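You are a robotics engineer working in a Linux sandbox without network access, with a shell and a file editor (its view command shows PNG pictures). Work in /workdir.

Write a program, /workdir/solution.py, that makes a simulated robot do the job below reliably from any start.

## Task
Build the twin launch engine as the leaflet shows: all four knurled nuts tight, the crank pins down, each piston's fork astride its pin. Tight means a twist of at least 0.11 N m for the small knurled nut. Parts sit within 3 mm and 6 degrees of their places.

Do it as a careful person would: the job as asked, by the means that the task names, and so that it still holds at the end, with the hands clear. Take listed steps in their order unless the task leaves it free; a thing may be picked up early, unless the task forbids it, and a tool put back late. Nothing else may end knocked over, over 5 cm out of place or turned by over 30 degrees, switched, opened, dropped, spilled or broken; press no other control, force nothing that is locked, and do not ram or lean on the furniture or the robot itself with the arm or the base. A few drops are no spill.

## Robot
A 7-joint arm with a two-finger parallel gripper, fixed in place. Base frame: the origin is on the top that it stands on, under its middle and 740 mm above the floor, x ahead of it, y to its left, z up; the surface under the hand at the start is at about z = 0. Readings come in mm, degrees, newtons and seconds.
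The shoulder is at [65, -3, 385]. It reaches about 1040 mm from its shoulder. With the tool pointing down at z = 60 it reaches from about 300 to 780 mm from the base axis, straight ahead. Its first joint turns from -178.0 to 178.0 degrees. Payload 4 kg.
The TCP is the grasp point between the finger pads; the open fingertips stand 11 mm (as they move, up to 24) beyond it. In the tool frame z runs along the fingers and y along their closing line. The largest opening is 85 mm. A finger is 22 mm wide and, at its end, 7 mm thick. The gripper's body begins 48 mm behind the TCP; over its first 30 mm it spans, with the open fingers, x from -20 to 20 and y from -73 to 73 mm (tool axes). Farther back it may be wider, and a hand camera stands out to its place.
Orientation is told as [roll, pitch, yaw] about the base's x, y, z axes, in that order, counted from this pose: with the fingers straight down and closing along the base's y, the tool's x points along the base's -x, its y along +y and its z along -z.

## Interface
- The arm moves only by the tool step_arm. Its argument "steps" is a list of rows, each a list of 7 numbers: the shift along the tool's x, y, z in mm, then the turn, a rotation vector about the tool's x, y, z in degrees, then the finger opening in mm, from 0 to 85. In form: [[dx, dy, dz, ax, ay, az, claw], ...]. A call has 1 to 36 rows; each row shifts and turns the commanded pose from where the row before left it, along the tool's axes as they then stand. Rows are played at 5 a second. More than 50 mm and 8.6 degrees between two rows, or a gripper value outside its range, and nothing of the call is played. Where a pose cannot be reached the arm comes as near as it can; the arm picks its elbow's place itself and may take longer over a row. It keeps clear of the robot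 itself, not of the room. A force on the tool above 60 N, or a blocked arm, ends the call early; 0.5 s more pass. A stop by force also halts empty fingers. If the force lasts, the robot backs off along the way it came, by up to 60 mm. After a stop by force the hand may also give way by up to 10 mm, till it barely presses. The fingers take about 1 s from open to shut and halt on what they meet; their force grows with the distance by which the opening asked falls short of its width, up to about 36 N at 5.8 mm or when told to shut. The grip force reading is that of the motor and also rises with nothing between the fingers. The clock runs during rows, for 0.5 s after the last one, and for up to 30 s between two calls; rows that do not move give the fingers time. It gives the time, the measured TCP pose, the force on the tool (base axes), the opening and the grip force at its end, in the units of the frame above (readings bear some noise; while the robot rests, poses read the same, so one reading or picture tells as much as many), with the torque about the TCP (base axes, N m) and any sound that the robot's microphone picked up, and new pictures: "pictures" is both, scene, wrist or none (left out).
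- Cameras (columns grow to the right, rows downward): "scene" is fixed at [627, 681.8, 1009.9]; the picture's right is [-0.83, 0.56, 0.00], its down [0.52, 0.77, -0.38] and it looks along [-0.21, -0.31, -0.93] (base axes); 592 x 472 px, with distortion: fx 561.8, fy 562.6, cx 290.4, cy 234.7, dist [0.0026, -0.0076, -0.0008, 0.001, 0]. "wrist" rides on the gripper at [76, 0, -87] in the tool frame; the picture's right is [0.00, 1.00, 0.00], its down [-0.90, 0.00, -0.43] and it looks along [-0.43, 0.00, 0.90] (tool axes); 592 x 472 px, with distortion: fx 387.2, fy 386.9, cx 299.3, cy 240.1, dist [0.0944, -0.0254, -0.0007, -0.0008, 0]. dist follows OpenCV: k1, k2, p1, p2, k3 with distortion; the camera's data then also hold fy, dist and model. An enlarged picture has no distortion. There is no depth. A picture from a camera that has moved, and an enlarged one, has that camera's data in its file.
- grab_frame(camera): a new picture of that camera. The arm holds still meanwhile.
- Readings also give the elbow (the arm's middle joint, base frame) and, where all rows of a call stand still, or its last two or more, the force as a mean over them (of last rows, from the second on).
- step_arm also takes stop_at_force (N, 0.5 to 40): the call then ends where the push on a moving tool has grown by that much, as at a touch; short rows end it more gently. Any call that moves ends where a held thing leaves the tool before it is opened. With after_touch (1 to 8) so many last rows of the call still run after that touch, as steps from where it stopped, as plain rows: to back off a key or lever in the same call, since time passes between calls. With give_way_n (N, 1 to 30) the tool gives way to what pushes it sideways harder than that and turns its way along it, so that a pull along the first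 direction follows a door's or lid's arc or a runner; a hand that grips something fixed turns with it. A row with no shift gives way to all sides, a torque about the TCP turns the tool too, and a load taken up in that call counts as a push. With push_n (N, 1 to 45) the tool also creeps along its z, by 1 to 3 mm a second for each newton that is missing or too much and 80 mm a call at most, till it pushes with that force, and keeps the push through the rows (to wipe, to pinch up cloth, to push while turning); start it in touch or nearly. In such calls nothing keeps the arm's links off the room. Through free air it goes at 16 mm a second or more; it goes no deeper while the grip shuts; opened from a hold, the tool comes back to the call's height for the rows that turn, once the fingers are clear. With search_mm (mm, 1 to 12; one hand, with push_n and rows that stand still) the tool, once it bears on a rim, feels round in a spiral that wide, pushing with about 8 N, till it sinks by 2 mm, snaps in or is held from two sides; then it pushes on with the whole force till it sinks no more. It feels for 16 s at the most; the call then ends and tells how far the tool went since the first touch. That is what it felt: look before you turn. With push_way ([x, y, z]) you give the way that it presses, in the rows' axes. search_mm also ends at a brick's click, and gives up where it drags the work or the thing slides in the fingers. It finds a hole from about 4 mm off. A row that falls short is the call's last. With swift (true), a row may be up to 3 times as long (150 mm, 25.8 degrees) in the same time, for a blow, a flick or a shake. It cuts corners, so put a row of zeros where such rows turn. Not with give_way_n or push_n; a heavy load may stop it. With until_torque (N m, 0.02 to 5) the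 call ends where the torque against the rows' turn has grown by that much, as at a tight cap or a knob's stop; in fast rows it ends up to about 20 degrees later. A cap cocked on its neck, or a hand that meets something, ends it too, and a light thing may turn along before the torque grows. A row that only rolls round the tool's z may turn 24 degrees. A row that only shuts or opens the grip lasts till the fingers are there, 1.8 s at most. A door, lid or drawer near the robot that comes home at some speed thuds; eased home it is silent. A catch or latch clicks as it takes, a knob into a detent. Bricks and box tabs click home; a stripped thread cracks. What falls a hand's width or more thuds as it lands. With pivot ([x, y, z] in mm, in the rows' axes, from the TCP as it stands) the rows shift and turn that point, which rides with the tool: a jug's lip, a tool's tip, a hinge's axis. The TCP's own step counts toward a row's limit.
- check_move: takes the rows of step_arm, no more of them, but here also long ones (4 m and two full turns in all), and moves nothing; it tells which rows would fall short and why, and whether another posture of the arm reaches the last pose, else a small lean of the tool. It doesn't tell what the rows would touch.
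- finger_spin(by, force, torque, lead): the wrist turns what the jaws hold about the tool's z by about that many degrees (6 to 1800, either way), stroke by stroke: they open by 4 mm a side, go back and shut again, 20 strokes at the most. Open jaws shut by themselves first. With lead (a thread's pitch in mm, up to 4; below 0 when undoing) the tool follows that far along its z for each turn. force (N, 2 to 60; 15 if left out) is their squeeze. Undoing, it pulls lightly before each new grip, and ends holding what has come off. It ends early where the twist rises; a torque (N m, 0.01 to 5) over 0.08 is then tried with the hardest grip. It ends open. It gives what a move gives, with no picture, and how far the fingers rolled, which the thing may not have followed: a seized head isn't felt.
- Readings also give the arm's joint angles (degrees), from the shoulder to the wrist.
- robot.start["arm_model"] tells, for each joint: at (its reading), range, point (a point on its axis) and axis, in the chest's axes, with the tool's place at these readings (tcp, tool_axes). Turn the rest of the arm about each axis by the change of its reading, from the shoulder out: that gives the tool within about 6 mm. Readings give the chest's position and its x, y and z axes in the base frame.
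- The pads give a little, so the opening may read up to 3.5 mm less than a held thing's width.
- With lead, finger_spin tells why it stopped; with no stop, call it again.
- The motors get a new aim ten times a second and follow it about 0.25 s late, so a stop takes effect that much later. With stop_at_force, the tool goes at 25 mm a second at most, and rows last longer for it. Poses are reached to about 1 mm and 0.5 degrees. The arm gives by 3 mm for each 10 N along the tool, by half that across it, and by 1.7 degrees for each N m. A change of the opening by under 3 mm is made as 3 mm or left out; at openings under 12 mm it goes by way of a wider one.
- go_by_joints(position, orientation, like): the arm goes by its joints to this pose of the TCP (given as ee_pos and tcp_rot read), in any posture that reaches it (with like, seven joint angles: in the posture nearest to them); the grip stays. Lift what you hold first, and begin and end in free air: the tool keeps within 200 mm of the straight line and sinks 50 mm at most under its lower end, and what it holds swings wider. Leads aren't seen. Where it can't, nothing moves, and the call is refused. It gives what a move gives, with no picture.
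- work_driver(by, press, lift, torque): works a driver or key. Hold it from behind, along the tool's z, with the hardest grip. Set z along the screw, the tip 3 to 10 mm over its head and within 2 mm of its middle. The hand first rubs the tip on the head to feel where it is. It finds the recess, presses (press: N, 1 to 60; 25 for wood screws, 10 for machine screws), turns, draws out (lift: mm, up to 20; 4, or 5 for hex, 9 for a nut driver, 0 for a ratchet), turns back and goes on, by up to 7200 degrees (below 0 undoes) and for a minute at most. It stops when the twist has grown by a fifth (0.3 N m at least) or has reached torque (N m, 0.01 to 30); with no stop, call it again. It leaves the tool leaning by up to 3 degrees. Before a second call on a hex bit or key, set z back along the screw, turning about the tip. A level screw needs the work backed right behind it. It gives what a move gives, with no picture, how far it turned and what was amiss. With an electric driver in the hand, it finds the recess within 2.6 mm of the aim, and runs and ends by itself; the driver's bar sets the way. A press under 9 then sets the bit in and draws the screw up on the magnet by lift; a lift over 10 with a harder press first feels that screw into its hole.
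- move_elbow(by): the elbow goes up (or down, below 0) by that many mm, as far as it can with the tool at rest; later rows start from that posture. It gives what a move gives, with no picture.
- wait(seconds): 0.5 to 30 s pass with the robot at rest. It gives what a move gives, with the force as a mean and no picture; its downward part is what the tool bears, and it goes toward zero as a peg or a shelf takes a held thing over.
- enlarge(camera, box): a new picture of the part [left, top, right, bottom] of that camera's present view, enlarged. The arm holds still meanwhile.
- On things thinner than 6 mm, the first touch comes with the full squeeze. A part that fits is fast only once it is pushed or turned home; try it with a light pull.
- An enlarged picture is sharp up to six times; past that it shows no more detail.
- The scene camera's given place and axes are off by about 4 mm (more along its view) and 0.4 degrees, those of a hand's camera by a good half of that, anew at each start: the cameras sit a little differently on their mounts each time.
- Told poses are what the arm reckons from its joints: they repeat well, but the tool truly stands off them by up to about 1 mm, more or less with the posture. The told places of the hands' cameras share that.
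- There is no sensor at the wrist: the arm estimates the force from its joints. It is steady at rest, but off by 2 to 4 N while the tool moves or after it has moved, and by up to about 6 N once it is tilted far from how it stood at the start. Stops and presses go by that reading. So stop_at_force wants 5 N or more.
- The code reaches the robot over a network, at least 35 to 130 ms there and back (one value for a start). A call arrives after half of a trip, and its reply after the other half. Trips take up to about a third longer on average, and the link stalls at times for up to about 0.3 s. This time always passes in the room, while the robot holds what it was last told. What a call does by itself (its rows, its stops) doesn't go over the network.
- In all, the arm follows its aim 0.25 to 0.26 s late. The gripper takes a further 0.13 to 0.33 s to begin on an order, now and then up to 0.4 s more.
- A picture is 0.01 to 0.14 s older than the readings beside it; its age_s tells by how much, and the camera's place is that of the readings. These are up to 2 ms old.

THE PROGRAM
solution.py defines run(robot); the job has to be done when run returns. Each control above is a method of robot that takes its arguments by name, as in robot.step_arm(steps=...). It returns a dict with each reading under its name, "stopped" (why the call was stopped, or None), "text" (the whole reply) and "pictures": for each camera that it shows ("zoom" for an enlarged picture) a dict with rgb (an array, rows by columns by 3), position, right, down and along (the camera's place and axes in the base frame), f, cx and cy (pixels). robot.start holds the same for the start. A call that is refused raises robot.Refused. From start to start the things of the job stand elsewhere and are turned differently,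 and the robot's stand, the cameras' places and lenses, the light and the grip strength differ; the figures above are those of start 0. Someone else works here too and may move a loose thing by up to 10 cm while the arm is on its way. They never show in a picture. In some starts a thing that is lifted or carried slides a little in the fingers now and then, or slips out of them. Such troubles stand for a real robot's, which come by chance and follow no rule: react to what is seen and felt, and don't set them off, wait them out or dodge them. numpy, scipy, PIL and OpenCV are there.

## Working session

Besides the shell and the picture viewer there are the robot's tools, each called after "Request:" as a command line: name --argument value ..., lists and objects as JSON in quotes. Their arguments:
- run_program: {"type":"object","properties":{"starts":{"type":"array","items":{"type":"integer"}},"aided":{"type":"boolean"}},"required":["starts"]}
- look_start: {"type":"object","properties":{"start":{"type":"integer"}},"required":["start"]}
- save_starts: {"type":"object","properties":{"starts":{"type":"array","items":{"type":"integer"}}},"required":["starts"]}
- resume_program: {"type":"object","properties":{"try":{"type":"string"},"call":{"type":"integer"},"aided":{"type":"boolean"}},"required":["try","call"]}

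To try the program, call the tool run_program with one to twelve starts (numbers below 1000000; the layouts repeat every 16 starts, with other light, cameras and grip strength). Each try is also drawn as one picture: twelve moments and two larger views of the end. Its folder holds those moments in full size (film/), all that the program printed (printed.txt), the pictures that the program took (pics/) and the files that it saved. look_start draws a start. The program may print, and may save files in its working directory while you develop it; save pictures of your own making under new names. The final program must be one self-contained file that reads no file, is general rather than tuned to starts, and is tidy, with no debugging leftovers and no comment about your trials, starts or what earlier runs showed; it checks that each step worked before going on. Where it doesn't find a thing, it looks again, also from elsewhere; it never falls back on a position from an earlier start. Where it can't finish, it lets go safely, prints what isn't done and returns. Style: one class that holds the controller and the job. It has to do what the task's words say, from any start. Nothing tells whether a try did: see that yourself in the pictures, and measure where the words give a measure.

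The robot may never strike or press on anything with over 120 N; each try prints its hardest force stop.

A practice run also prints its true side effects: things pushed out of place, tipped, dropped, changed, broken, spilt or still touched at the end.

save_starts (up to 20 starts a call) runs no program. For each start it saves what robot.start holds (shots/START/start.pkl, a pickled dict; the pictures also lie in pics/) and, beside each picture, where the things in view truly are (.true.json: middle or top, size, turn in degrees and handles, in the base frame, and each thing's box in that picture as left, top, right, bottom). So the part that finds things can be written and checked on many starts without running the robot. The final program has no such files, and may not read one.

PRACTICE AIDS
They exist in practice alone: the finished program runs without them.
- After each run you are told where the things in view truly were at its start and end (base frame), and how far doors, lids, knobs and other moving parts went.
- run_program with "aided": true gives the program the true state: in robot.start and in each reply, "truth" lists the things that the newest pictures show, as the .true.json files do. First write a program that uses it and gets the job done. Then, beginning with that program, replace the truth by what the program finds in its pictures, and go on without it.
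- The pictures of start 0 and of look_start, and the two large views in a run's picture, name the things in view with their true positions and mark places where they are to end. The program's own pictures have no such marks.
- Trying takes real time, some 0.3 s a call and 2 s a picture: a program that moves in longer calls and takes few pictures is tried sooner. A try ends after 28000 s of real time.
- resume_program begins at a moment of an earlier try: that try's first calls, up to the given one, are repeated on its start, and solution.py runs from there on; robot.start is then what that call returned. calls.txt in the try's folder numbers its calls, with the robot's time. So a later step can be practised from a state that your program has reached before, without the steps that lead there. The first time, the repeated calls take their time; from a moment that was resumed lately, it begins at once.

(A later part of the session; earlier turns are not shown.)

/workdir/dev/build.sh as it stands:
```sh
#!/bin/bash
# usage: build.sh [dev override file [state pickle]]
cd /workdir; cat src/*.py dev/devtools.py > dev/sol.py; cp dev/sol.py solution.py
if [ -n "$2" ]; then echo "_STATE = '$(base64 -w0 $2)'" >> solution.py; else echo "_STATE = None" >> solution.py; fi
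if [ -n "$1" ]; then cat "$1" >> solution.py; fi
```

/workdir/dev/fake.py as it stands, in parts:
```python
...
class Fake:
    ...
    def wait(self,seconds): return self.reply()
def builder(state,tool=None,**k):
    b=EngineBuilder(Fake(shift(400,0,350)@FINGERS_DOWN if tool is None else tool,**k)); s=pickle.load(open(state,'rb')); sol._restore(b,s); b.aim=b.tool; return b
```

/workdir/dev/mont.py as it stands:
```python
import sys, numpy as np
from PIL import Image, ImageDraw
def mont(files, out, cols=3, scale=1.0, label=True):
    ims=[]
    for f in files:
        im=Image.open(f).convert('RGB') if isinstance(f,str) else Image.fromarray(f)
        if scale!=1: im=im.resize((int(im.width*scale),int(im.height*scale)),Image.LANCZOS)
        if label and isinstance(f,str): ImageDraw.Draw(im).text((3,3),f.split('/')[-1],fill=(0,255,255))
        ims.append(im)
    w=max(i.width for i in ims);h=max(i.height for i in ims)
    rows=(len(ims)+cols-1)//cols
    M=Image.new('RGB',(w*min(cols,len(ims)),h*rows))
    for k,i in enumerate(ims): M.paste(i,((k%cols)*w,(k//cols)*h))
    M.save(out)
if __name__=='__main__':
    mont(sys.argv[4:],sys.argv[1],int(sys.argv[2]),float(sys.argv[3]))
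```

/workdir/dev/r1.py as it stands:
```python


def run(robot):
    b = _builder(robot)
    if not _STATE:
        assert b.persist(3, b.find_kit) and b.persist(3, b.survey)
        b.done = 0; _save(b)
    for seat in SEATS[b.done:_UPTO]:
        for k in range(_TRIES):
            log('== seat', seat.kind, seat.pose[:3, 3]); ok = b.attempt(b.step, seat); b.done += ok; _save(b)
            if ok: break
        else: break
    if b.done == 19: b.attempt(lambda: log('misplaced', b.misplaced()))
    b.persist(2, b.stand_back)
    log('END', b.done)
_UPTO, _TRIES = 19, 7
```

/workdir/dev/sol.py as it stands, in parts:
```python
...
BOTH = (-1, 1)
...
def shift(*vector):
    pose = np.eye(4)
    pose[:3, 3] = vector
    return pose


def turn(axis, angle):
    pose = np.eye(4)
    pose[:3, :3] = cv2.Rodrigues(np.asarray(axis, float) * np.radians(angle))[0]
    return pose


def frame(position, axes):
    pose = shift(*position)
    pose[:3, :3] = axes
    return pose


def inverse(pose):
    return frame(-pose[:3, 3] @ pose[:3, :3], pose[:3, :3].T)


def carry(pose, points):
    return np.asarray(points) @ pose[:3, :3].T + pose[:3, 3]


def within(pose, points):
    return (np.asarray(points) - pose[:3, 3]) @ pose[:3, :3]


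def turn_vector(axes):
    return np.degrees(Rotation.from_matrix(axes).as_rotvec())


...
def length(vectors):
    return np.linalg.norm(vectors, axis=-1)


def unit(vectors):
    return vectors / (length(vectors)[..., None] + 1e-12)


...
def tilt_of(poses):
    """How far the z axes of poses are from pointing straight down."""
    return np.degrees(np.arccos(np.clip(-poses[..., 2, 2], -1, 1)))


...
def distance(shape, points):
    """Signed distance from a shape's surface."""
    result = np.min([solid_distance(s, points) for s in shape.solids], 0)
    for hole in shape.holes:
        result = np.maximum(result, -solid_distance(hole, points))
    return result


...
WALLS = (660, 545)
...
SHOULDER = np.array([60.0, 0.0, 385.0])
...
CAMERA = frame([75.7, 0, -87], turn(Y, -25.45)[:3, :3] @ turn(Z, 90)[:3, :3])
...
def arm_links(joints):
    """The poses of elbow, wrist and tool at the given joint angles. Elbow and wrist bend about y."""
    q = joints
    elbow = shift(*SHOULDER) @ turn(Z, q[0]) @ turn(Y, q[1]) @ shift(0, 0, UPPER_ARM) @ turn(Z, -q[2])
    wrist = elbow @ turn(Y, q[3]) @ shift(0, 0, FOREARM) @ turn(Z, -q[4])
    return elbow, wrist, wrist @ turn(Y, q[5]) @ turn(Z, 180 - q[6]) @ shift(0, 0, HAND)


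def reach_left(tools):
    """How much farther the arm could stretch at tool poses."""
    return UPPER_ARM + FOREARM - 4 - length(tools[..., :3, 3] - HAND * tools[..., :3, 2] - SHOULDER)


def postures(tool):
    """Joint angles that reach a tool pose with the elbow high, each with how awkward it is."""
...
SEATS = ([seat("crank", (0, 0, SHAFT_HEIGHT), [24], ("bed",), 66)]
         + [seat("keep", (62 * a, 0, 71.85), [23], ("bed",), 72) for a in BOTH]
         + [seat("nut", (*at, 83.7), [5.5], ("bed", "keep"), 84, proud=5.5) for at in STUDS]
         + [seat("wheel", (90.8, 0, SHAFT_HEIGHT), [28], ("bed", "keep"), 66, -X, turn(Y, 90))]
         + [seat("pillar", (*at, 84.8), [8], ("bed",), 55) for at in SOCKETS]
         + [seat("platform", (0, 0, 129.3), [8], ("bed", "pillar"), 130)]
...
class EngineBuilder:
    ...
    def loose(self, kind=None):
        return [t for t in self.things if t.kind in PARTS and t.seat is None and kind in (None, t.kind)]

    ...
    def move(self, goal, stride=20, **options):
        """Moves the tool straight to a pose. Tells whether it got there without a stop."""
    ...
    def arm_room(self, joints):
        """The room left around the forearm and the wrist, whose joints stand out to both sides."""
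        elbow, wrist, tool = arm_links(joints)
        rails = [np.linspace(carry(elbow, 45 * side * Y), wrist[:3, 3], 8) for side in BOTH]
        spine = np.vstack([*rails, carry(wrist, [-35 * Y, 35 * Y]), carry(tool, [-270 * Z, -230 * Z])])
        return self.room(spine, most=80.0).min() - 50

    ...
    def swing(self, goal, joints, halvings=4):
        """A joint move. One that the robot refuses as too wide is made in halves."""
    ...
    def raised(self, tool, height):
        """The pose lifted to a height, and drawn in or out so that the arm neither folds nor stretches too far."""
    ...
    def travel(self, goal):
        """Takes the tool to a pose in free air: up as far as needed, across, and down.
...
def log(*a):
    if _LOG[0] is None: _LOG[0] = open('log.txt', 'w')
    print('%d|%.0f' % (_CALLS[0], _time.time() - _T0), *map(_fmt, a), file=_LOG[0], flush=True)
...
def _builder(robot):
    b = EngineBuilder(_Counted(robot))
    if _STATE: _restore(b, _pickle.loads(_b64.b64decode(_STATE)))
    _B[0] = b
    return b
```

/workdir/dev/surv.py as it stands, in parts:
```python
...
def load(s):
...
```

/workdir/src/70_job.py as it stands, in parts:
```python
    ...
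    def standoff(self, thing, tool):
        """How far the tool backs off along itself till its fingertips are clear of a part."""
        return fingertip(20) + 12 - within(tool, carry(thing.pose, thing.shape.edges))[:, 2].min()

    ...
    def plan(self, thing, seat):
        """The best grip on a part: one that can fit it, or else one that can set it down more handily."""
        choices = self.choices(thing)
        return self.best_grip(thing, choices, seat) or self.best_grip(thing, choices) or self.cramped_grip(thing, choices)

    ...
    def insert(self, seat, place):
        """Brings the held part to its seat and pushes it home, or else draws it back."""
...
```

```bash
cd /workdir/dev; export OMP_NUM_THREADS=1 OPENBLAS_NUM_THREADS=1; cat /tmp/b.txt; ls ../runs/047_start69/state_0[78]*; cat > /tmp/t.py <<'E'
import sys; sys.path.insert(0,'/workdir/dev')
from fake import *
def near(b,q):
    elbow,wrist,tool=arm_links(np.array(q,float))
    rails=[np.linspace(carry(elbow,45*s*Y),wrist[:3,3],8) for s in BOTH]
    spine=np.vstack([*rails,carry(wrist,[-35*Y,35*Y]),carry(tool,[-270*Z,-230*Z])])
    out=[(distance(t.shape,within(t.pose,spine)).min(),t.kind,distance(t.shape,within(t.pose,spine)).argmin()) for t in b.things]
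    out.append(((WALLS-within(b.kit,spine)[:,:2]).min(),'wall',0))
    print(q,'elbow',elbow[:3,3].round(),within(b.kit,elbow[:3,3]).round(),'wrist',within(b.kit,wrist[:3,3]).round(),'tcp',within(b.kit,tool[:3,3]).round(),[(round(a-50),k,i) for a,k,i in sorted(out)[:2]])
b=builder('../runs/047_start69/state_0777.pkl')
print(b.kit[:3,3],turn_vector(b.kit[:3,:3]),'shoulder in kit',within(b.kit,SHOULDER))
for q in ([122,42,83,120,-33,69,-110],[129,43,112,101,-25,101,-104],[92,29,-2,109,2,42,25],[87,26,-9,106,5,49,21]): near(b,q)
for n in (836,837):
    s=pickle.load(open('../runs/047_start69/state_%04d.pkl'%n,'rb')); near(b,s['joints']); print(tilt_of(s['aim']))
E
python /tmp/t.py; sed -n 825,866p ../runs/047_start69/calls.txt | awk '{printf "%s:%s ",$1,$4}'
```

```text
cylinder [1. 0. 0.] (-260, -140, 12) 90 ; direct(15) 2s
cylinder [1. 0. 0.] (270, -60, 12) 90 ; pick(15,w37)->set(15) lean 90->90 ; direct(30) 24s
../runs/047_start69/state_0716.pkl
../runs/047_start69/state_0753.pkl
../runs/047_start69/state_0777.pkl
../runs/047_start69/state_0778.pkl
../runs/047_start69/state_0788.pkl
../runs/047_start69/state_0824.pkl
../runs/047_start69/state_0836.pkl
../runs/047_start69/state_0837.pkl
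../runs/047_start69/state_0896.pkl
[374.42 420.     0.  ] [   0.      0.01 -179.71] shoulder in kit [316.54 418.34 385.07]
[122, 42, 83, 120, -33, 69, -110] elbow [-89. 239. 698.] [465. 179. 698.] wrist [192. 105. 559.] tcp [196. 183. 259.] [(-42, 'stand', np.int64(0)), (87, 'cylinder', np.int64(19))]
[129, 43, 112, 101, -25, 101, -104] elbow [-121.  223.  693.] [496. 194. 693.] wrist [194. 113. 728.] tcp [200. 193. 429.] [(-46, 'stand', np.int64(1)), (108, 'wall', 0)]
[92, 29, -2, 109, 2, 42, 25] elbow [ 53. 204. 753.] [323. 214. 753.] wrist [339.   4. 520.] tcp [337.   4. 210.] [(-31, 'stand', np.int64(8)), (166, 'cylinder', np.int64(19))]
[87, 26, -9, 106, 5, 49, 21] elbow [ 70. 184. 763.] [306. 234. 763.] wrist [340.   1. 555.] tcp [341.   5. 245.] [(-23, 'stand', np.int64(8)), (186, 'cylinder', np.int64(19))]
[ 72.1  43.1 -31.6 110.5  36.4  36.7 142.9] elbow [148. 274. 692.] [227. 145. 692.] wrist [340.  -6. 441.] tcp [341.  -5. 131.] [(89, 'stand', np.int64(8)), (149, 'cylinder', np.int64(19))]
0.0
[ 72.1  43.1 -31.6 110.5  36.4  36.7 142.9] elbow [148. 274. 692.] [227. 145. 692.] wrist [340.  -6. 441.] tcp [341.  -5. 131.] [(89, 'stand', np.int64(8)), (149, 'cylinder', np.int64(19))]
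0.0
825:step_arm 826:step_arm 827:go_by_joints 828:step_arm 829:wait 830:enlarge 831:step_arm 832:go_by_joints 833:step_arm 834:wait 835:enlarge 836:step_arm 837:step_arm 838:step_arm 839:step_arm 840:go_by_joints 841:enlarge 842:enlarge 843:enlarge 844:enlarge 845:go_by_joints 846:enlarge 847:enlarge 848:enlarge 849:enlarge 850:go_by_joints 851:enlarge 852:enlarge 853:enlarge 854:enlarge 855:step_arm 856:go_by_joints 857:wait 858:enlarge 859:step_arm 860:step_arm 861:step_arm 862:step_arm 863:step_arm 864:step_arm 865:go_by_joints 866:wait 
```

```bash
cd /workdir; dev/build.sh dev/r1.py; cd dev; export OMP_NUM_THREADS=1 OPENBLAS_NUM_THREADS=1; cat > /tmp/t2.py <<'E'
import sys; sys.path.insert(0,'/workdir/dev')
from fake import *
f='../runs/047_start69/state_0836.pkl'; s=pickle.load(open(f,'rb'))
b=builder(f,s['aim'],joints=s['joints'],opening=49)
t=b.loose('cylinder')[0]; p=b.plan(t,SEATS[14]); goal=p.tool@shift(0,0,-b.standoff(t,p.tool))
print(within(b.kit,goal[:3,3]),[(round(c,1),q.round(),round(b.arm_room(q))) for c,q in postures(goal)])
for h in (120,150,180,210,250,290,340):
    for name,tool in (('up',b.aim),('over',goal)):
        r=b.raised(tool,h); print(h,name,within(b.kit,r[:3,3]).round(),[(q.round()[[0,2,6]].tolist(),round(b.arm_room(q))) for c,q in postures(r)])
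print(b.travel(goal),b.robot.trace)
E
python /tmp/t2.py
```

```text
[342.19   1.09 100.38] [(np.float64(0.4), array([ 94.,  43.,  -0., 112.,   0.,  25., -74.]), 28), (np.float64(0.6), array([113.,  46.,  28., 112., -40.,  32., -37.]), 24), (np.float64(0.6), array([  75.,   46.,  -28.,  112.,   40.,   32., -111.]), 30), (np.float64(1.3), array([127.,  55.,  52., 112., -62.,  46., -19.]), 30), (np.float64(1.5), array([  61.,   55.,  -52.,  112.,   62.,   46., -130.]), 30), (np.float64(2.1), array([  75.,   46.,  -28.,  112., -140.,  -32.,   69.]), 30), (np.float64(2.1), array([  61.,   55.,  -52.,  112., -118.,  -46.,   50.]), 30), (np.float64(2.5), array([113.,  46.,  28., 112., 140., -32., 143.]), 24)]
120 up [342.  -0. 136.] [([73.0, -31.0, 144.0], 30), ([115.0, 31.0, -151.0], 1), ([59.0, -55.0, 125.0], 30), ([129.0, 55.0, -132.0], 16), ([115.0, 31.0, 29.0], 1), ([73.0, -31.0, -36.0], 30), ([59.0, -55.0, -55.0], 30), ([129.0, 55.0, 48.0], 16)]
120 over [342.   1. 120.] [([94.0, -0.0, -74.0], 16), ([114.0, 30.0, -40.0], 11), ([74.0, -30.0, -109.0], 30), ([128.0, 53.0, -21.0], 24), ([60.0, -53.0, -127.0], 30), ([74.0, -30.0, 71.0], 30), ([60.0, -53.0, 53.0], 30), ([114.0, 30.0, 140.0], 11), ([128.0, 53.0, 159.0], 24)]
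150 up [342.  -0. 150.] [([72.0, -31.0, 145.0], 30), ([115.0, 31.0, -153.0], -8), ([58.0, -56.0, 127.0], 30), ([129.0, 56.0, -134.0], 8), ([115.0, 31.0, 27.0], -8), ([72.0, -31.0, -35.0], 30), ([129.0, 56.0, 46.0], 8), ([58.0, -56.0, -53.0], 30)]
150 over [342.   1. 150.] [([94.0, -0.0, -74.0], -4), ([115.0, 32.0, -43.0], -9), ([72.0, -32.0, -105.0], 30), ([129.0, 56.0, -24.0], 7), ([58.0, -56.0, -124.0], 30), ([72.0, -32.0, 75.0], 30), ([58.0, -56.0, 56.0], 30), ([115.0, 32.0, 137.0], -9), ([129.0, 56.0, 156.0], 7)]
180 up [342.  -0. 180.] [([71.0, -34.0, 148.0], 30), ([117.0, 34.0, -156.0], -27), ([57.0, -59.0, 130.0], 30), ([131.0, 59.0, -137.0], -8), ([117.0, 34.0, 24.0], -27), ([71.0, -34.0, -32.0], 30), ([131.0, 59.0, 43.0], -8), ([57.0, -59.0, -50.0], 30)]
180 over [342.   1. 180.] [([94.0, -0.0, -74.0], -21), ([117.0, 34.0, -46.0], -28), ([71.0, -34.0, -102.0], 30), ([131.0, 59.0, -27.0], -8), ([57.0, -59.0, -121.0], 30), ([71.0, -34.0, 78.0], 30), ([57.0, -59.0, 59.0], 30), ([117.0, 34.0, 134.0], -28), ([131.0, 59.0, 153.0], -8)]
210 up [342.  -0. 210.] [([69.0, -36.0, 151.0], 30), ([118.0, 36.0, -158.0], -42), ([55.0, -62.0, 132.0], 30), ([133.0, 62.0, -140.0], -22), ([118.0, 36.0, 22.0], -42), ([69.0, -36.0, -29.0], 30), ([133.0, 62.0, 40.0], -22), ([55.0, -62.0, -48.0], 30)]
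210 over [342.   1. 210.] [([94.0, -0.0, -74.0], -35), ([119.0, 36.0, -49.0], -43), ([69.0, -36.0, -100.0], 30), ([133.0, 62.0, -30.0], -23), ([55.0, -62.0, -118.0], 30), ([69.0, -36.0, 80.0], 30), ([55.0, -62.0, 62.0], 30), ([119.0, 36.0, 131.0], -43), ([133.0, 62.0, 150.0], -23)]
250 up [342.  -0. 250.] [([67.0, -39.0, 154.0], 30), ([53.0, -66.0, 136.0], 30), ([135.0, 66.0, -143.0], -37), ([121.0, 39.0, 19.0], -54), ([67.0, -39.0, -26.0], 30), ([53.0, -66.0, -44.0], 30), ([135.0, 66.0, 37.0], -37)]
250 over [342.   1. 250.] [([94.0, -0.0, -74.0], -45), ([121.0, 39.0, -52.0], -54), ([67.0, -39.0, -97.0], 30), ([135.0, 66.0, -34.0], -37), ([52.0, -66.0, -115.0], 30), ([67.0, -39.0, 83.0], 30), ([52.0, -66.0, 65.0], 30), ([121.0, 39.0, 128.0], -54), ([135.0, 66.0, 146.0], -37)]
290 up [342.  -0. 290.] [([64.0, -42.0, 156.0], 30), ([50.0, -69.0, 139.0], 30), ([137.0, 69.0, -146.0], -48), ([123.0, 42.0, 17.0], -53), ([64.0, -42.0, -24.0], 30), ([137.0, 69.0, 34.0], -48), ([50.0, -69.0, -41.0], 30)]
290 over [342.   1. 290.] [([94.0, -0.0, -74.0], -44), ([124.0, 42.0, -54.0], -53), ([64.0, -42.0, -95.0], 30), ([137.0, 69.0, -37.0], -48), ([50.0, -69.0, -112.0], 30), ([64.0, -42.0, 85.0], 30), ([50.0, -69.0, 68.0], 30), ([124.0, 42.0, 126.0], -53), ([137.0, 69.0, 143.0], -48)]
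340 up [342.  -0. 340.] [([61.0, -46.0, 158.0], 30), ([48.0, -73.0, 142.0], 30), ([139.0, 73.0, -150.0], -65), ([139.0, 73.0, 30.0], -65), ([48.0, -73.0, -38.0], 30)]
340 over [342.   1. 340.] [([94.0, -0.0, -74.0], -40), ([126.0, 46.0, -56.0], -68), ([61.0, -46.0, -92.0], 30), ([139.0, 73.0, -40.0], -66), ([48.0, -73.0, -108.0], 30), ([48.0, -73.0, 72.0], 30), ([139.0, 73.0, 140.0], -66)]
False []
```

```bash
cd /workdir; ls runs/047_start69 runs/047_start69/film | head -40; cat start0/pics/000_scene.json | head -c 900
```

```text
runs/047_start69:
calls.txt
film
film.png
log.txt
pics
printed.txt
solution.py
state_0051.pkl
state_0094.pkl
state_0133.pkl
state_0174.pkl
state_0241.pkl
state_0312.pkl
state_0341.pkl
state_0410.pkl
state_0441.pkl
state_0512.pkl
state_0573.pkl
state_0609.pkl
state_0645.pkl
state_0681.pkl
state_0716.pkl
state_0753.pkl
state_0777.pkl
state_0778.pkl
state_0788.pkl
state_0824.pkl
state_0836.pkl
state_0837.pkl
state_0896.pkl
state_0940.pkl
state_0985.pkl
state_1024.pkl
state_1060.pkl

runs/047_start69/film:
00_0s.png
01_51s.png
02_145s.png
{"position": [627.0, 681.8, 1009.9], "right": [-0.8291, 0.5591, 0.0], "down": [0.5178, 0.7679, -0.3771], "along": [-0.2109, -0.3127, -0.9262], "f": 561.8, "cx": 290.4, "cy": 234.7, "fy": 562.6, "dist": [0.0026, -0.0076, -0.0008, 0.001, 0], "model": "radial", "age_s": 0.092}
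```

View /workdir/start0/pics/000_scene.png

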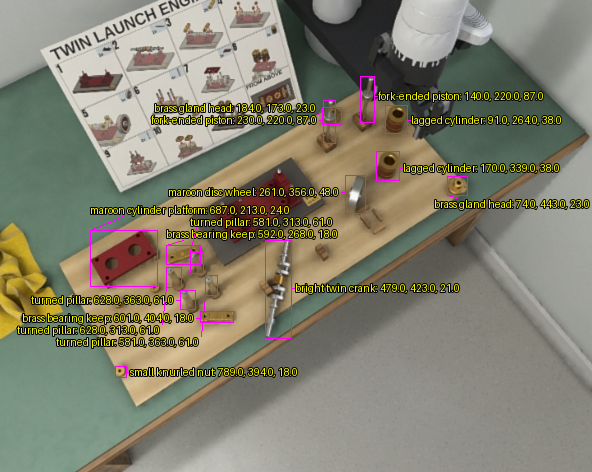

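View /workdir/runs/047_start69/film.png

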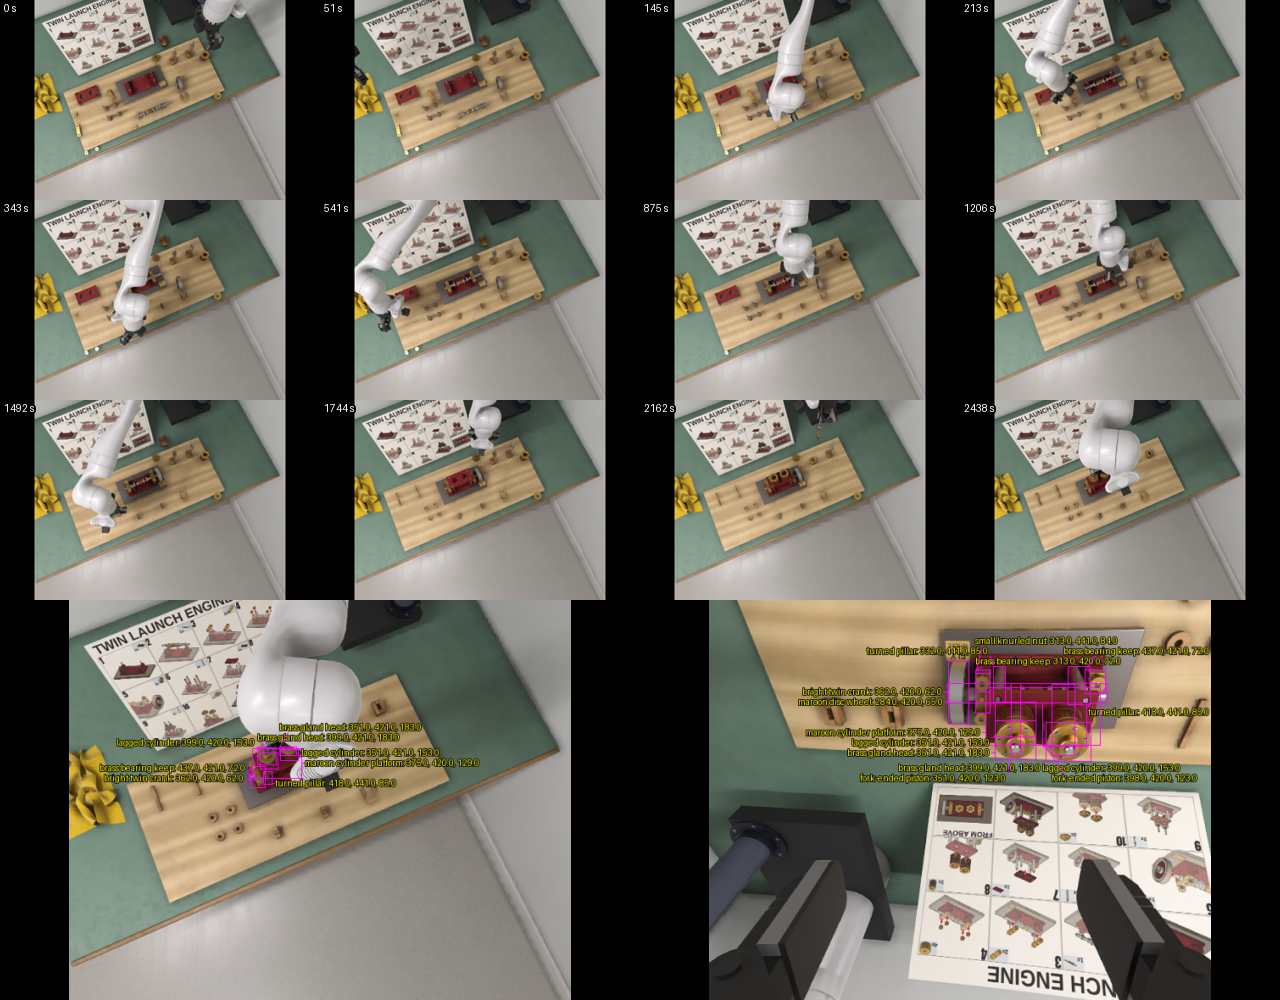

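```bash
cd /workdir; cat > dev/ex_post.py <<'E'


def run(robot):
    b = _builder(robot)
    b.move(b.raised(b.aim, 450))
    for n, (eye, target) in enumerate((((330, 420, 620), (-45, 165, 430)), ((200, 520, 650), (-45, 165, 450)))):
        eye, target = np.array(eye, float), np.array(target, float)
        along = unit(target - eye); options = []
        for roll in range(0, 360, 30):
            right = unit(np.cross(along, Z)); cam = frame(eye, np.array([right, np.cross(along, right), along]).T) @ turn(Z, roll)
            tool = cam @ inverse(CAMERA)
            options += [(c, q, tool) for c, q in postures(tool)]
        if not options: log('none'); continue
        c, q, tool = min(options, key=lambda o: o[0])
        log(c, q, b.swing(tool, q))
        b.robot.wait(seconds=0.5)
        b.robot.grab_frame(camera='wrist')
E
dev/build.sh dev/ex_post.py; cd dev; python - <<'E'
from ov import *
for eye,target in (((330, 420, 620), (-45, 165, 430)), ((200, 520, 650), (-45, 165, 450)),((330, 300, 700), (-45, 165, 380)),((250, 300, 650), (-45, 165, 350))):
    eye,target=np.array(eye,float),np.array(target,float); along=unit(target-eye); n=0
    for roll in range(0,360,30):
        right = unit(np.cross(along, Z)); cam = frame(eye, np.array([right, np.cross(along, right), along]).T) @ turn(Z, roll)
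        p=postures(cam@inverse(CAMERA))
        if p: print(eye,roll,round(p[0][0],1),p[0][1].round())
E
```

```text
[250. 300. 650.] 90 1.0 [-17.  29. -77.  80. -21. 111.  36.]
[250. 300. 650.] 120 1.0 [-24.  24. -89.  78. -15. 109.   4.]
```

```bash
cd /workdir/dev; python - <<'E'
from ov import *
rng=np.random.default_rng(0); res=[]
for i in range(60000):
    q=np.array([rng.uniform(0,75),rng.uniform(0,60),0,rng.uniform(30,115),rng.uniform(-150,150),rng.uniform(-110,110),rng.uniform(-150,150)])
    e,w,t=arm_links(q); cam=t@CAMERA
    if t[2,3]<350 or length(t[:2,3])<330 or t[1,3]>520: continue
    p=within(cam,[(-45,165,z) for z in (350,500,650,800)])
    if (p[:,2]>150).all():
        m=np.abs(p[:,:2]/p[:,2:]-(0,-0.15)).max()
        res.append((m,q.round(),t[:3,3].round(),cam[:3,3].round()))
for r in sorted(res,key=lambda r:r[0])[:6]: print(r)
E
```

```text
(np.float64(0.8552740982647036), array([ 12.,  53.,   0., 107., -48., 109.,  12.]), array([235., 259., 372.]), array([322., 243., 297.]))
(np.float64(0.8652319885077903), array([ 21.,  57.,   0., 104., -55., 110.,  33.]), array([219., 319., 361.]), array([316., 329., 298.]))
(np.float64(0.8670344597097834), array([  6.,  38.,   0., 105., -45., 108.,  50.]), array([262., 230., 421.]), array([377., 235., 416.]))
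(np.float64(1.0033532957427769), array([ 19.,  42.,   0.,  90., -58., 109.,  49.]), array([297., 347., 444.]), array([411., 359., 456.]))
(np.float64(1.0868689541623484), array([ 11.,  45.,   0., 110., -60., 103.,  66.]), array([271., 306., 396.]), array([386., 295., 394.]))
(np.float64(1.1203397242851578), array([ 61.,  55.,   0., 101., -67., 109.,  43.]), array([-19., 414., 388.]), array([ 63., 482., 344.]))
```

```bash
cd /workdir/dev; python - <<'E'
from ov import *
rng=np.random.default_rng(0); res={}
for i in range(90000):
    q=np.array([rng.uniform(-10,75),rng.uniform(0,60),rng.uniform(-90,60),rng.uniform(30,120),rng.uniform(-150,150),rng.uniform(60,114),rng.uniform(-150,150)])
    e,w,t=arm_links(q); cam=t@CAMERA
    if t[2,3]<380 or length(t[:2,3])<300 or t[1,3]>500 or min(t[1,3],e[1,3],w[1,3])<-20 or t[0,3]<150 or min(e[2,3],w[2,3])<450: continue
    for zs in ((300,550),(500,750)):
        p=within(cam,[(-45,165,z) for z in zs])
        if (p[:,2]>150).all():
            m=np.abs((p[:,:2]/p[:,2:]-(0,-0.15))/(0.7,0.42)).max()
            res.setdefault(zs,[]).append((round(m,2),q.round().tolist(),t[:3,3].round(),cam[:3,3].round()))
for k in res:
    for r in sorted(res[k],key=lambda r:r[0])[:3]: print(k,r)
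E
```

```text
(300, 550) (np.float64(0.63), [-1.0, 57.0, -72.0, 82.0, -17.0, 106.0, 30.0], array([206., 280., 483.]), array([281., 356., 525.]))
(300, 550) (np.float64(0.66), [-0.0, 42.0, -86.0, 70.0, -24.0, 110.0, 111.0], array([153., 293., 634.]), array([203., 260., 732.]))
(300, 550) (np.float64(0.95), [-3.0, 58.0, -54.0, 77.0, -18.0, 108.0, -59.0], array([289., 263., 413.]), array([392., 249., 363.]))
(500, 750) (np.float64(0.93), [18.0, 56.0, -46.0, 87.0, -47.0, 114.0, 0.0], array([155., 332., 527.]), array([224., 405., 470.]))
(500, 750) (np.float64(0.95), [10.0, 55.0, -48.0, 89.0, -43.0, 113.0, 81.0], array([182., 302., 516.]), array([278., 353., 556.]))
(500, 750) (np.float64(1.11), [5.0, 58.0, -69.0, 80.0, -35.0, 102.0, 1.0], array([182., 342., 551.]), array([271., 413., 534.]))
```

```bash
cd /workdir; cat > dev/ex_post.py <<'E'


def run(robot):
    b = _builder(robot)
    b.move(b.raised(b.aim, 450))
    for q in ([-1, 57, -72, 82, -17, 106, 30], [10, 55, -48, 89, -43, 112, 81]):
        q = np.array(q, float)
        log(q, b.swing(arm_links(q)[2], q), b.joints)
        b.robot.wait(seconds=0.5)
        b.robot.grab_frame(camera='wrist')
E
dev/build.sh dev/ex_post.py
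```

```text
(no output)
```

Request:
resume_program --try "047_start69" --call 1

```text
start 69: the program ran to its end; ended at 14 s after 9 calls; force stops 0; side effects: none; picture: runs/048_start69/film.png
truly, at the start (base frame, mm): bright twin crank middle [374.0, 560.0, 30.0], turned -180.0 degrees; brass bearing keep middle [736.0, 507.0, 18.0], turned 171.0 degrees; brass bearing keep middle [532.0, 409.0, 18.0], turned -172.0 degrees; maroon disc wheel middle [207.0, 496.0, 48.0], turned -10.0 degrees; turned pillar middle [578.0, 513.0, 61.0], turned 180.0 degrees; turned pillar middle [578.0, 463.0, 61.0], turned 180.0 degrees; turned pillar middle [531.0, 513.0, 61.0], turned -180.0 degrees; turned pillar middle [531.0, 463.0, 61.0], turned 180.0 degrees; maroon cylinder platform middle [637.0, 363.0, 24.0], turned -180.0 degrees; lagged cylinder middle [182.0, 257.0, 19.0], turned 0.0 degrees; fork-ended piston middle [180.0, 370.0, 87.0], turned -180.0 degrees; brass gland head middle [253.0, 323.0, 23.0], turned 3.0 degrees; lagged cylinder middle [33.0, 417.0, 38.0], turned -115.0 degrees; fork-ended piston middle [90.0, 370.0, 87.0], turned -180.0 degrees; brass gland head middle [52.0, 622.0, 13.0], turned 175.0 degrees; small knurled nut middle [688.0, 622.0, 6.0], turned 103.0 degrees
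truly, at the end (base frame, mm): bright twin crank middle [374.0, 560.0, 30.0], turned -180.0 degrees; brass bearing keep middle [736.0, 507.0, 18.0], turned 171.0 degrees; brass bearing keep middle [532.0, 409.0, 18.0], turned -172.0 degrees; maroon disc wheel middle [207.0, 496.0, 48.0], turned -10.0 degrees; turned pillar middle [578.0, 513.0, 61.0], turned 180.0 degrees; turned pillar middle [578.0, 463.0, 61.0], turned 180.0 degrees; turned pillar middle [531.0, 513.0, 61.0], turned -180.0 degrees; turned pillar middle [531.0, 463.0, 61.0], turned 180.0 degrees; maroon cylinder platform middle [637.0, 363.0, 24.0], turned -180.0 degrees; lagged cylinder middle [182.0, 257.0, 19.0], turned 0.0 degrees; fork-ended piston middle [180.0, 370.0, 87.0], turned -180.0 degrees; brass gland head middle [253.0, 323.0, 23.0], turned 3.0 degrees; lagged cylinder middle [33.0, 417.0, 38.0], turned -115.0 degrees; fork-ended piston middle [90.0, 370.0, 87.0], turned -180.0 degrees; brass gland head middle [52.0, 622.0, 13.0], turned 175.0 degrees; small knurled nut middle [688.0, 622.0, 6.0], turned 103.0 degrees
```

```bash
cd /workdir; cat runs/048_start69/log.txt | cut -c1-200; ls runs/048_start69/pics; cd dev; python - <<'E'
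from ov import *
ims=[]
for f in sorted(glob.glob('../runs/048_start69/pics/*_wrist.png'))[-2:]:
    d=json.load(open(f[:-4]+'.json')); im=cv2.imread(f)
    R=np.array([d['right'],d['down'],d['along']])
    for z in range(100,1000,50):
        p=R@(np.array([-45,165,z])-d['position'])
        if p[2]>20:
            u=(int(d['cx']+d['f']*p[0]/p[2]),int(d['cy']+d['f']*p[1]/p[2])); cv2.circle(im,u,2,(0,0,255),-1); cv2.putText(im,str(z),u,0,0.35,(0,255,0))
    ims.append(im)
cv2.imwrite('/tmp/post.png',np.hstack(ims))
E
```

```text
2|1 [-1.00 57.0 -72.0 82.0 -17.00 106.0 30.0] True [0.20 58.7 -71.8 80.5 -15.50 105.9 29.7]
4|2    ! refused go_by_joints it found no way there; nothing moved
4|2   ref 4 [0.00 59.0 -72.0 80.0 -16.00 106.0 30.0] [10.00 55.0 -48.0 89.0 -43.0 112.0 81.0]
6|3 [10.00 55.0 -48.0 89.0 -43.0 112.0 81.0] True [10.30 56.6 -48.5 87.8 -42.1 111.6 80.8]
006_wrist.json
006_wrist.png
012_wrist.json
012_wrist.png
```

View /tmp/post.png

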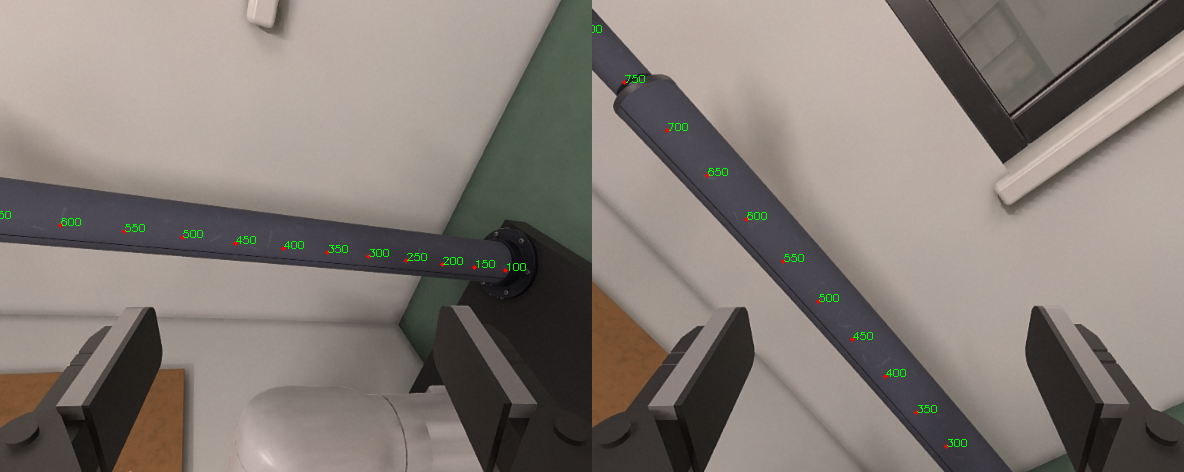

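```bash
cd /workdir/dev; export OMP_NUM_THREADS=1 OPENBLAS_NUM_THREADS=1; cat > /tmp/t2.py <<'E'
import sys; sys.path.insert(0,'/workdir/dev')
from fake import *
f='../runs/047_start69/state_0753.pkl'; s=pickle.load(open(f,'rb'))
b=builder(f,s['aim'],joints=s['joints'],opening=49)
t=min(b.loose('cylinder'),key=lambda t:length(t.pose[:3,3]-b.kit[:3,3]))
t.pose=[p for k,p in pickle.load(open('../runs/047_start69/state_0777.pkl','rb'))['former'] if k=='cylinder'][0]
p=b.plan(t,SEATS[13]); goal=p.tool@shift(0,0,-b.standoff(t,p.tool))
print(p.cost,p.direct,tilt_of(p.tool),within(b.kit,goal[:3,3]),[(round(c,1),q.round(),round(b.arm_room(q))) for c,q in postures(goal)])
tool=shift(0,0,22)@p.tool
for h in (0,120,150,180,210,250,290,340):
    r=b.raised(tool,h); print(h,within(b.kit,r[:3,3]).round(),round(reach_left(r)),[(q.round()[[0,2,6]].tolist(),round(b.arm_room(q))) for c,q in postures(r)][:5])
E
python /tmp/t2.py; cat /tmp/b.txt
```

```text
8.951494220861939 False 15.031964169631172 [192.95 162.22  80.97] [(np.float64(1.1), array([  89.,   48.,   28.,  124.,  -31.,   31., -128.]), 30), (np.float64(1.6), array([ 103.,   57.,   50.,  124.,  -54.,   44., -104.]), 30), (np.float64(1.7), array([ 50.,  48., -28., 124.,  43.,  36., 158.]), 30), (np.float64(2.0), array([ 35.,  57., -50., 124.,  60.,  51., 141.]), 30), (np.float64(2.4), array([  50.,   48.,  -28.,  124., -137.,  -36.,  -22.]), 30), (np.float64(2.6), array([  35.,   57.,  -50.,  124., -120.,  -51.,  -39.]), 30), (np.float64(2.7), array([103.,  57.,  50., 124., 126., -44.,  76.]), 30), (np.float64(2.7), array([ 89.,  48.,  28., 124., 149., -31.,  52.]), 30)]
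0 [194. 175.  55.] 382 [([87.0, 26.0, -121.0], 30), ([50.0, -26.0, 152.0], 30), ([101.0, 48.0, -98.0], 30), ([36.0, -48.0, 136.0], 30), ([50.0, -26.0, -28.0], 30)]
120 [194. 175. 120.] 382 [([91.0, 31.0, -130.0], 30), ([106.0, 55.0, -106.0], 30), ([32.0, -55.0, 144.0], 30), ([46.0, -31.0, -17.0], 30), ([32.0, -55.0, -36.0], 30)]
150 [194. 175. 150.] 378 [([93.0, 34.0, -133.0], 24), ([108.0, 59.0, -110.0], 25), ([29.0, -59.0, 148.0], 30), ([44.0, -34.0, -13.0], 30), ([29.0, -59.0, -32.0], 30)]
180 [194. 175. 180.] 371 [([96.0, 37.0, -136.0], -2), ([111.0, 63.0, -113.0], 0), ([27.0, -63.0, 152.0], 30), ([41.0, -37.0, -9.0], 30), ([27.0, -63.0, -28.0], 30)]
210 [194. 175. 210.] 362 [([99.0, 41.0, -137.0], -26), ([114.0, 67.0, -116.0], -24), ([24.0, -67.0, 155.0], 30), ([38.0, -41.0, -7.0], 30), ([24.0, -67.0, -25.0], 30)]
250 [194. 175. 250.] 347 [([104.0, 47.0, -139.0], -56), ([118.0, 73.0, -118.0], -55), ([20.0, -73.0, 158.0], 30), ([33.0, -47.0, -3.0], 30), ([20.0, -73.0, -22.0], 30)]
290 [194. 175. 290.] 328 [([110.0, 53.0, -140.0], -78), ([122.0, 78.0, -121.0], -82), ([15.0, -78.0, -19.0], 30), ([122.0, 78.0, 59.0], -82)]
340 [194. 175. 340.] 301 [([117.0, 62.0, -141.0], -70), ([126.0, 85.0, -123.0], -78), ([11.0, -85.0, -16.0], 30), ([126.0, 85.0, 57.0], -78)]
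cylinder [1. 0. 0.] (-260, -140, 12) 90 ; direct(15) 2s
cylinder [1. 0. 0.] (270, -60, 12) 90 ; pick(15,w37)->set(15) lean 90->90 ; direct(30) 24s
cylinder [0. 0. 1.] (-260, -140, 12) 180 ; pick(30,w37)->set(60) lean 90->90 ; direct(30) 25s
cylinder [0. 0. 1.] (270, -60, 12) 180 ; pick(30,w37)->set(60) lean 90->90 ; direct(30) 25s
cylinder [ 0.  0. -1.] (-260, -140, 12) 0 ; direct(0) 1s
cylinder [ 0.  0. -1.] (270, -60, 12) 0 ; direct(15) 2s
cylinder [ 0.64  0.   -0.76] (-260, -140, 12) 40 ; direct(40) 2s
cylinder [ 0.64  0.   -0.76] (270, -60, 12) 40 ; direct(11) 4s
```

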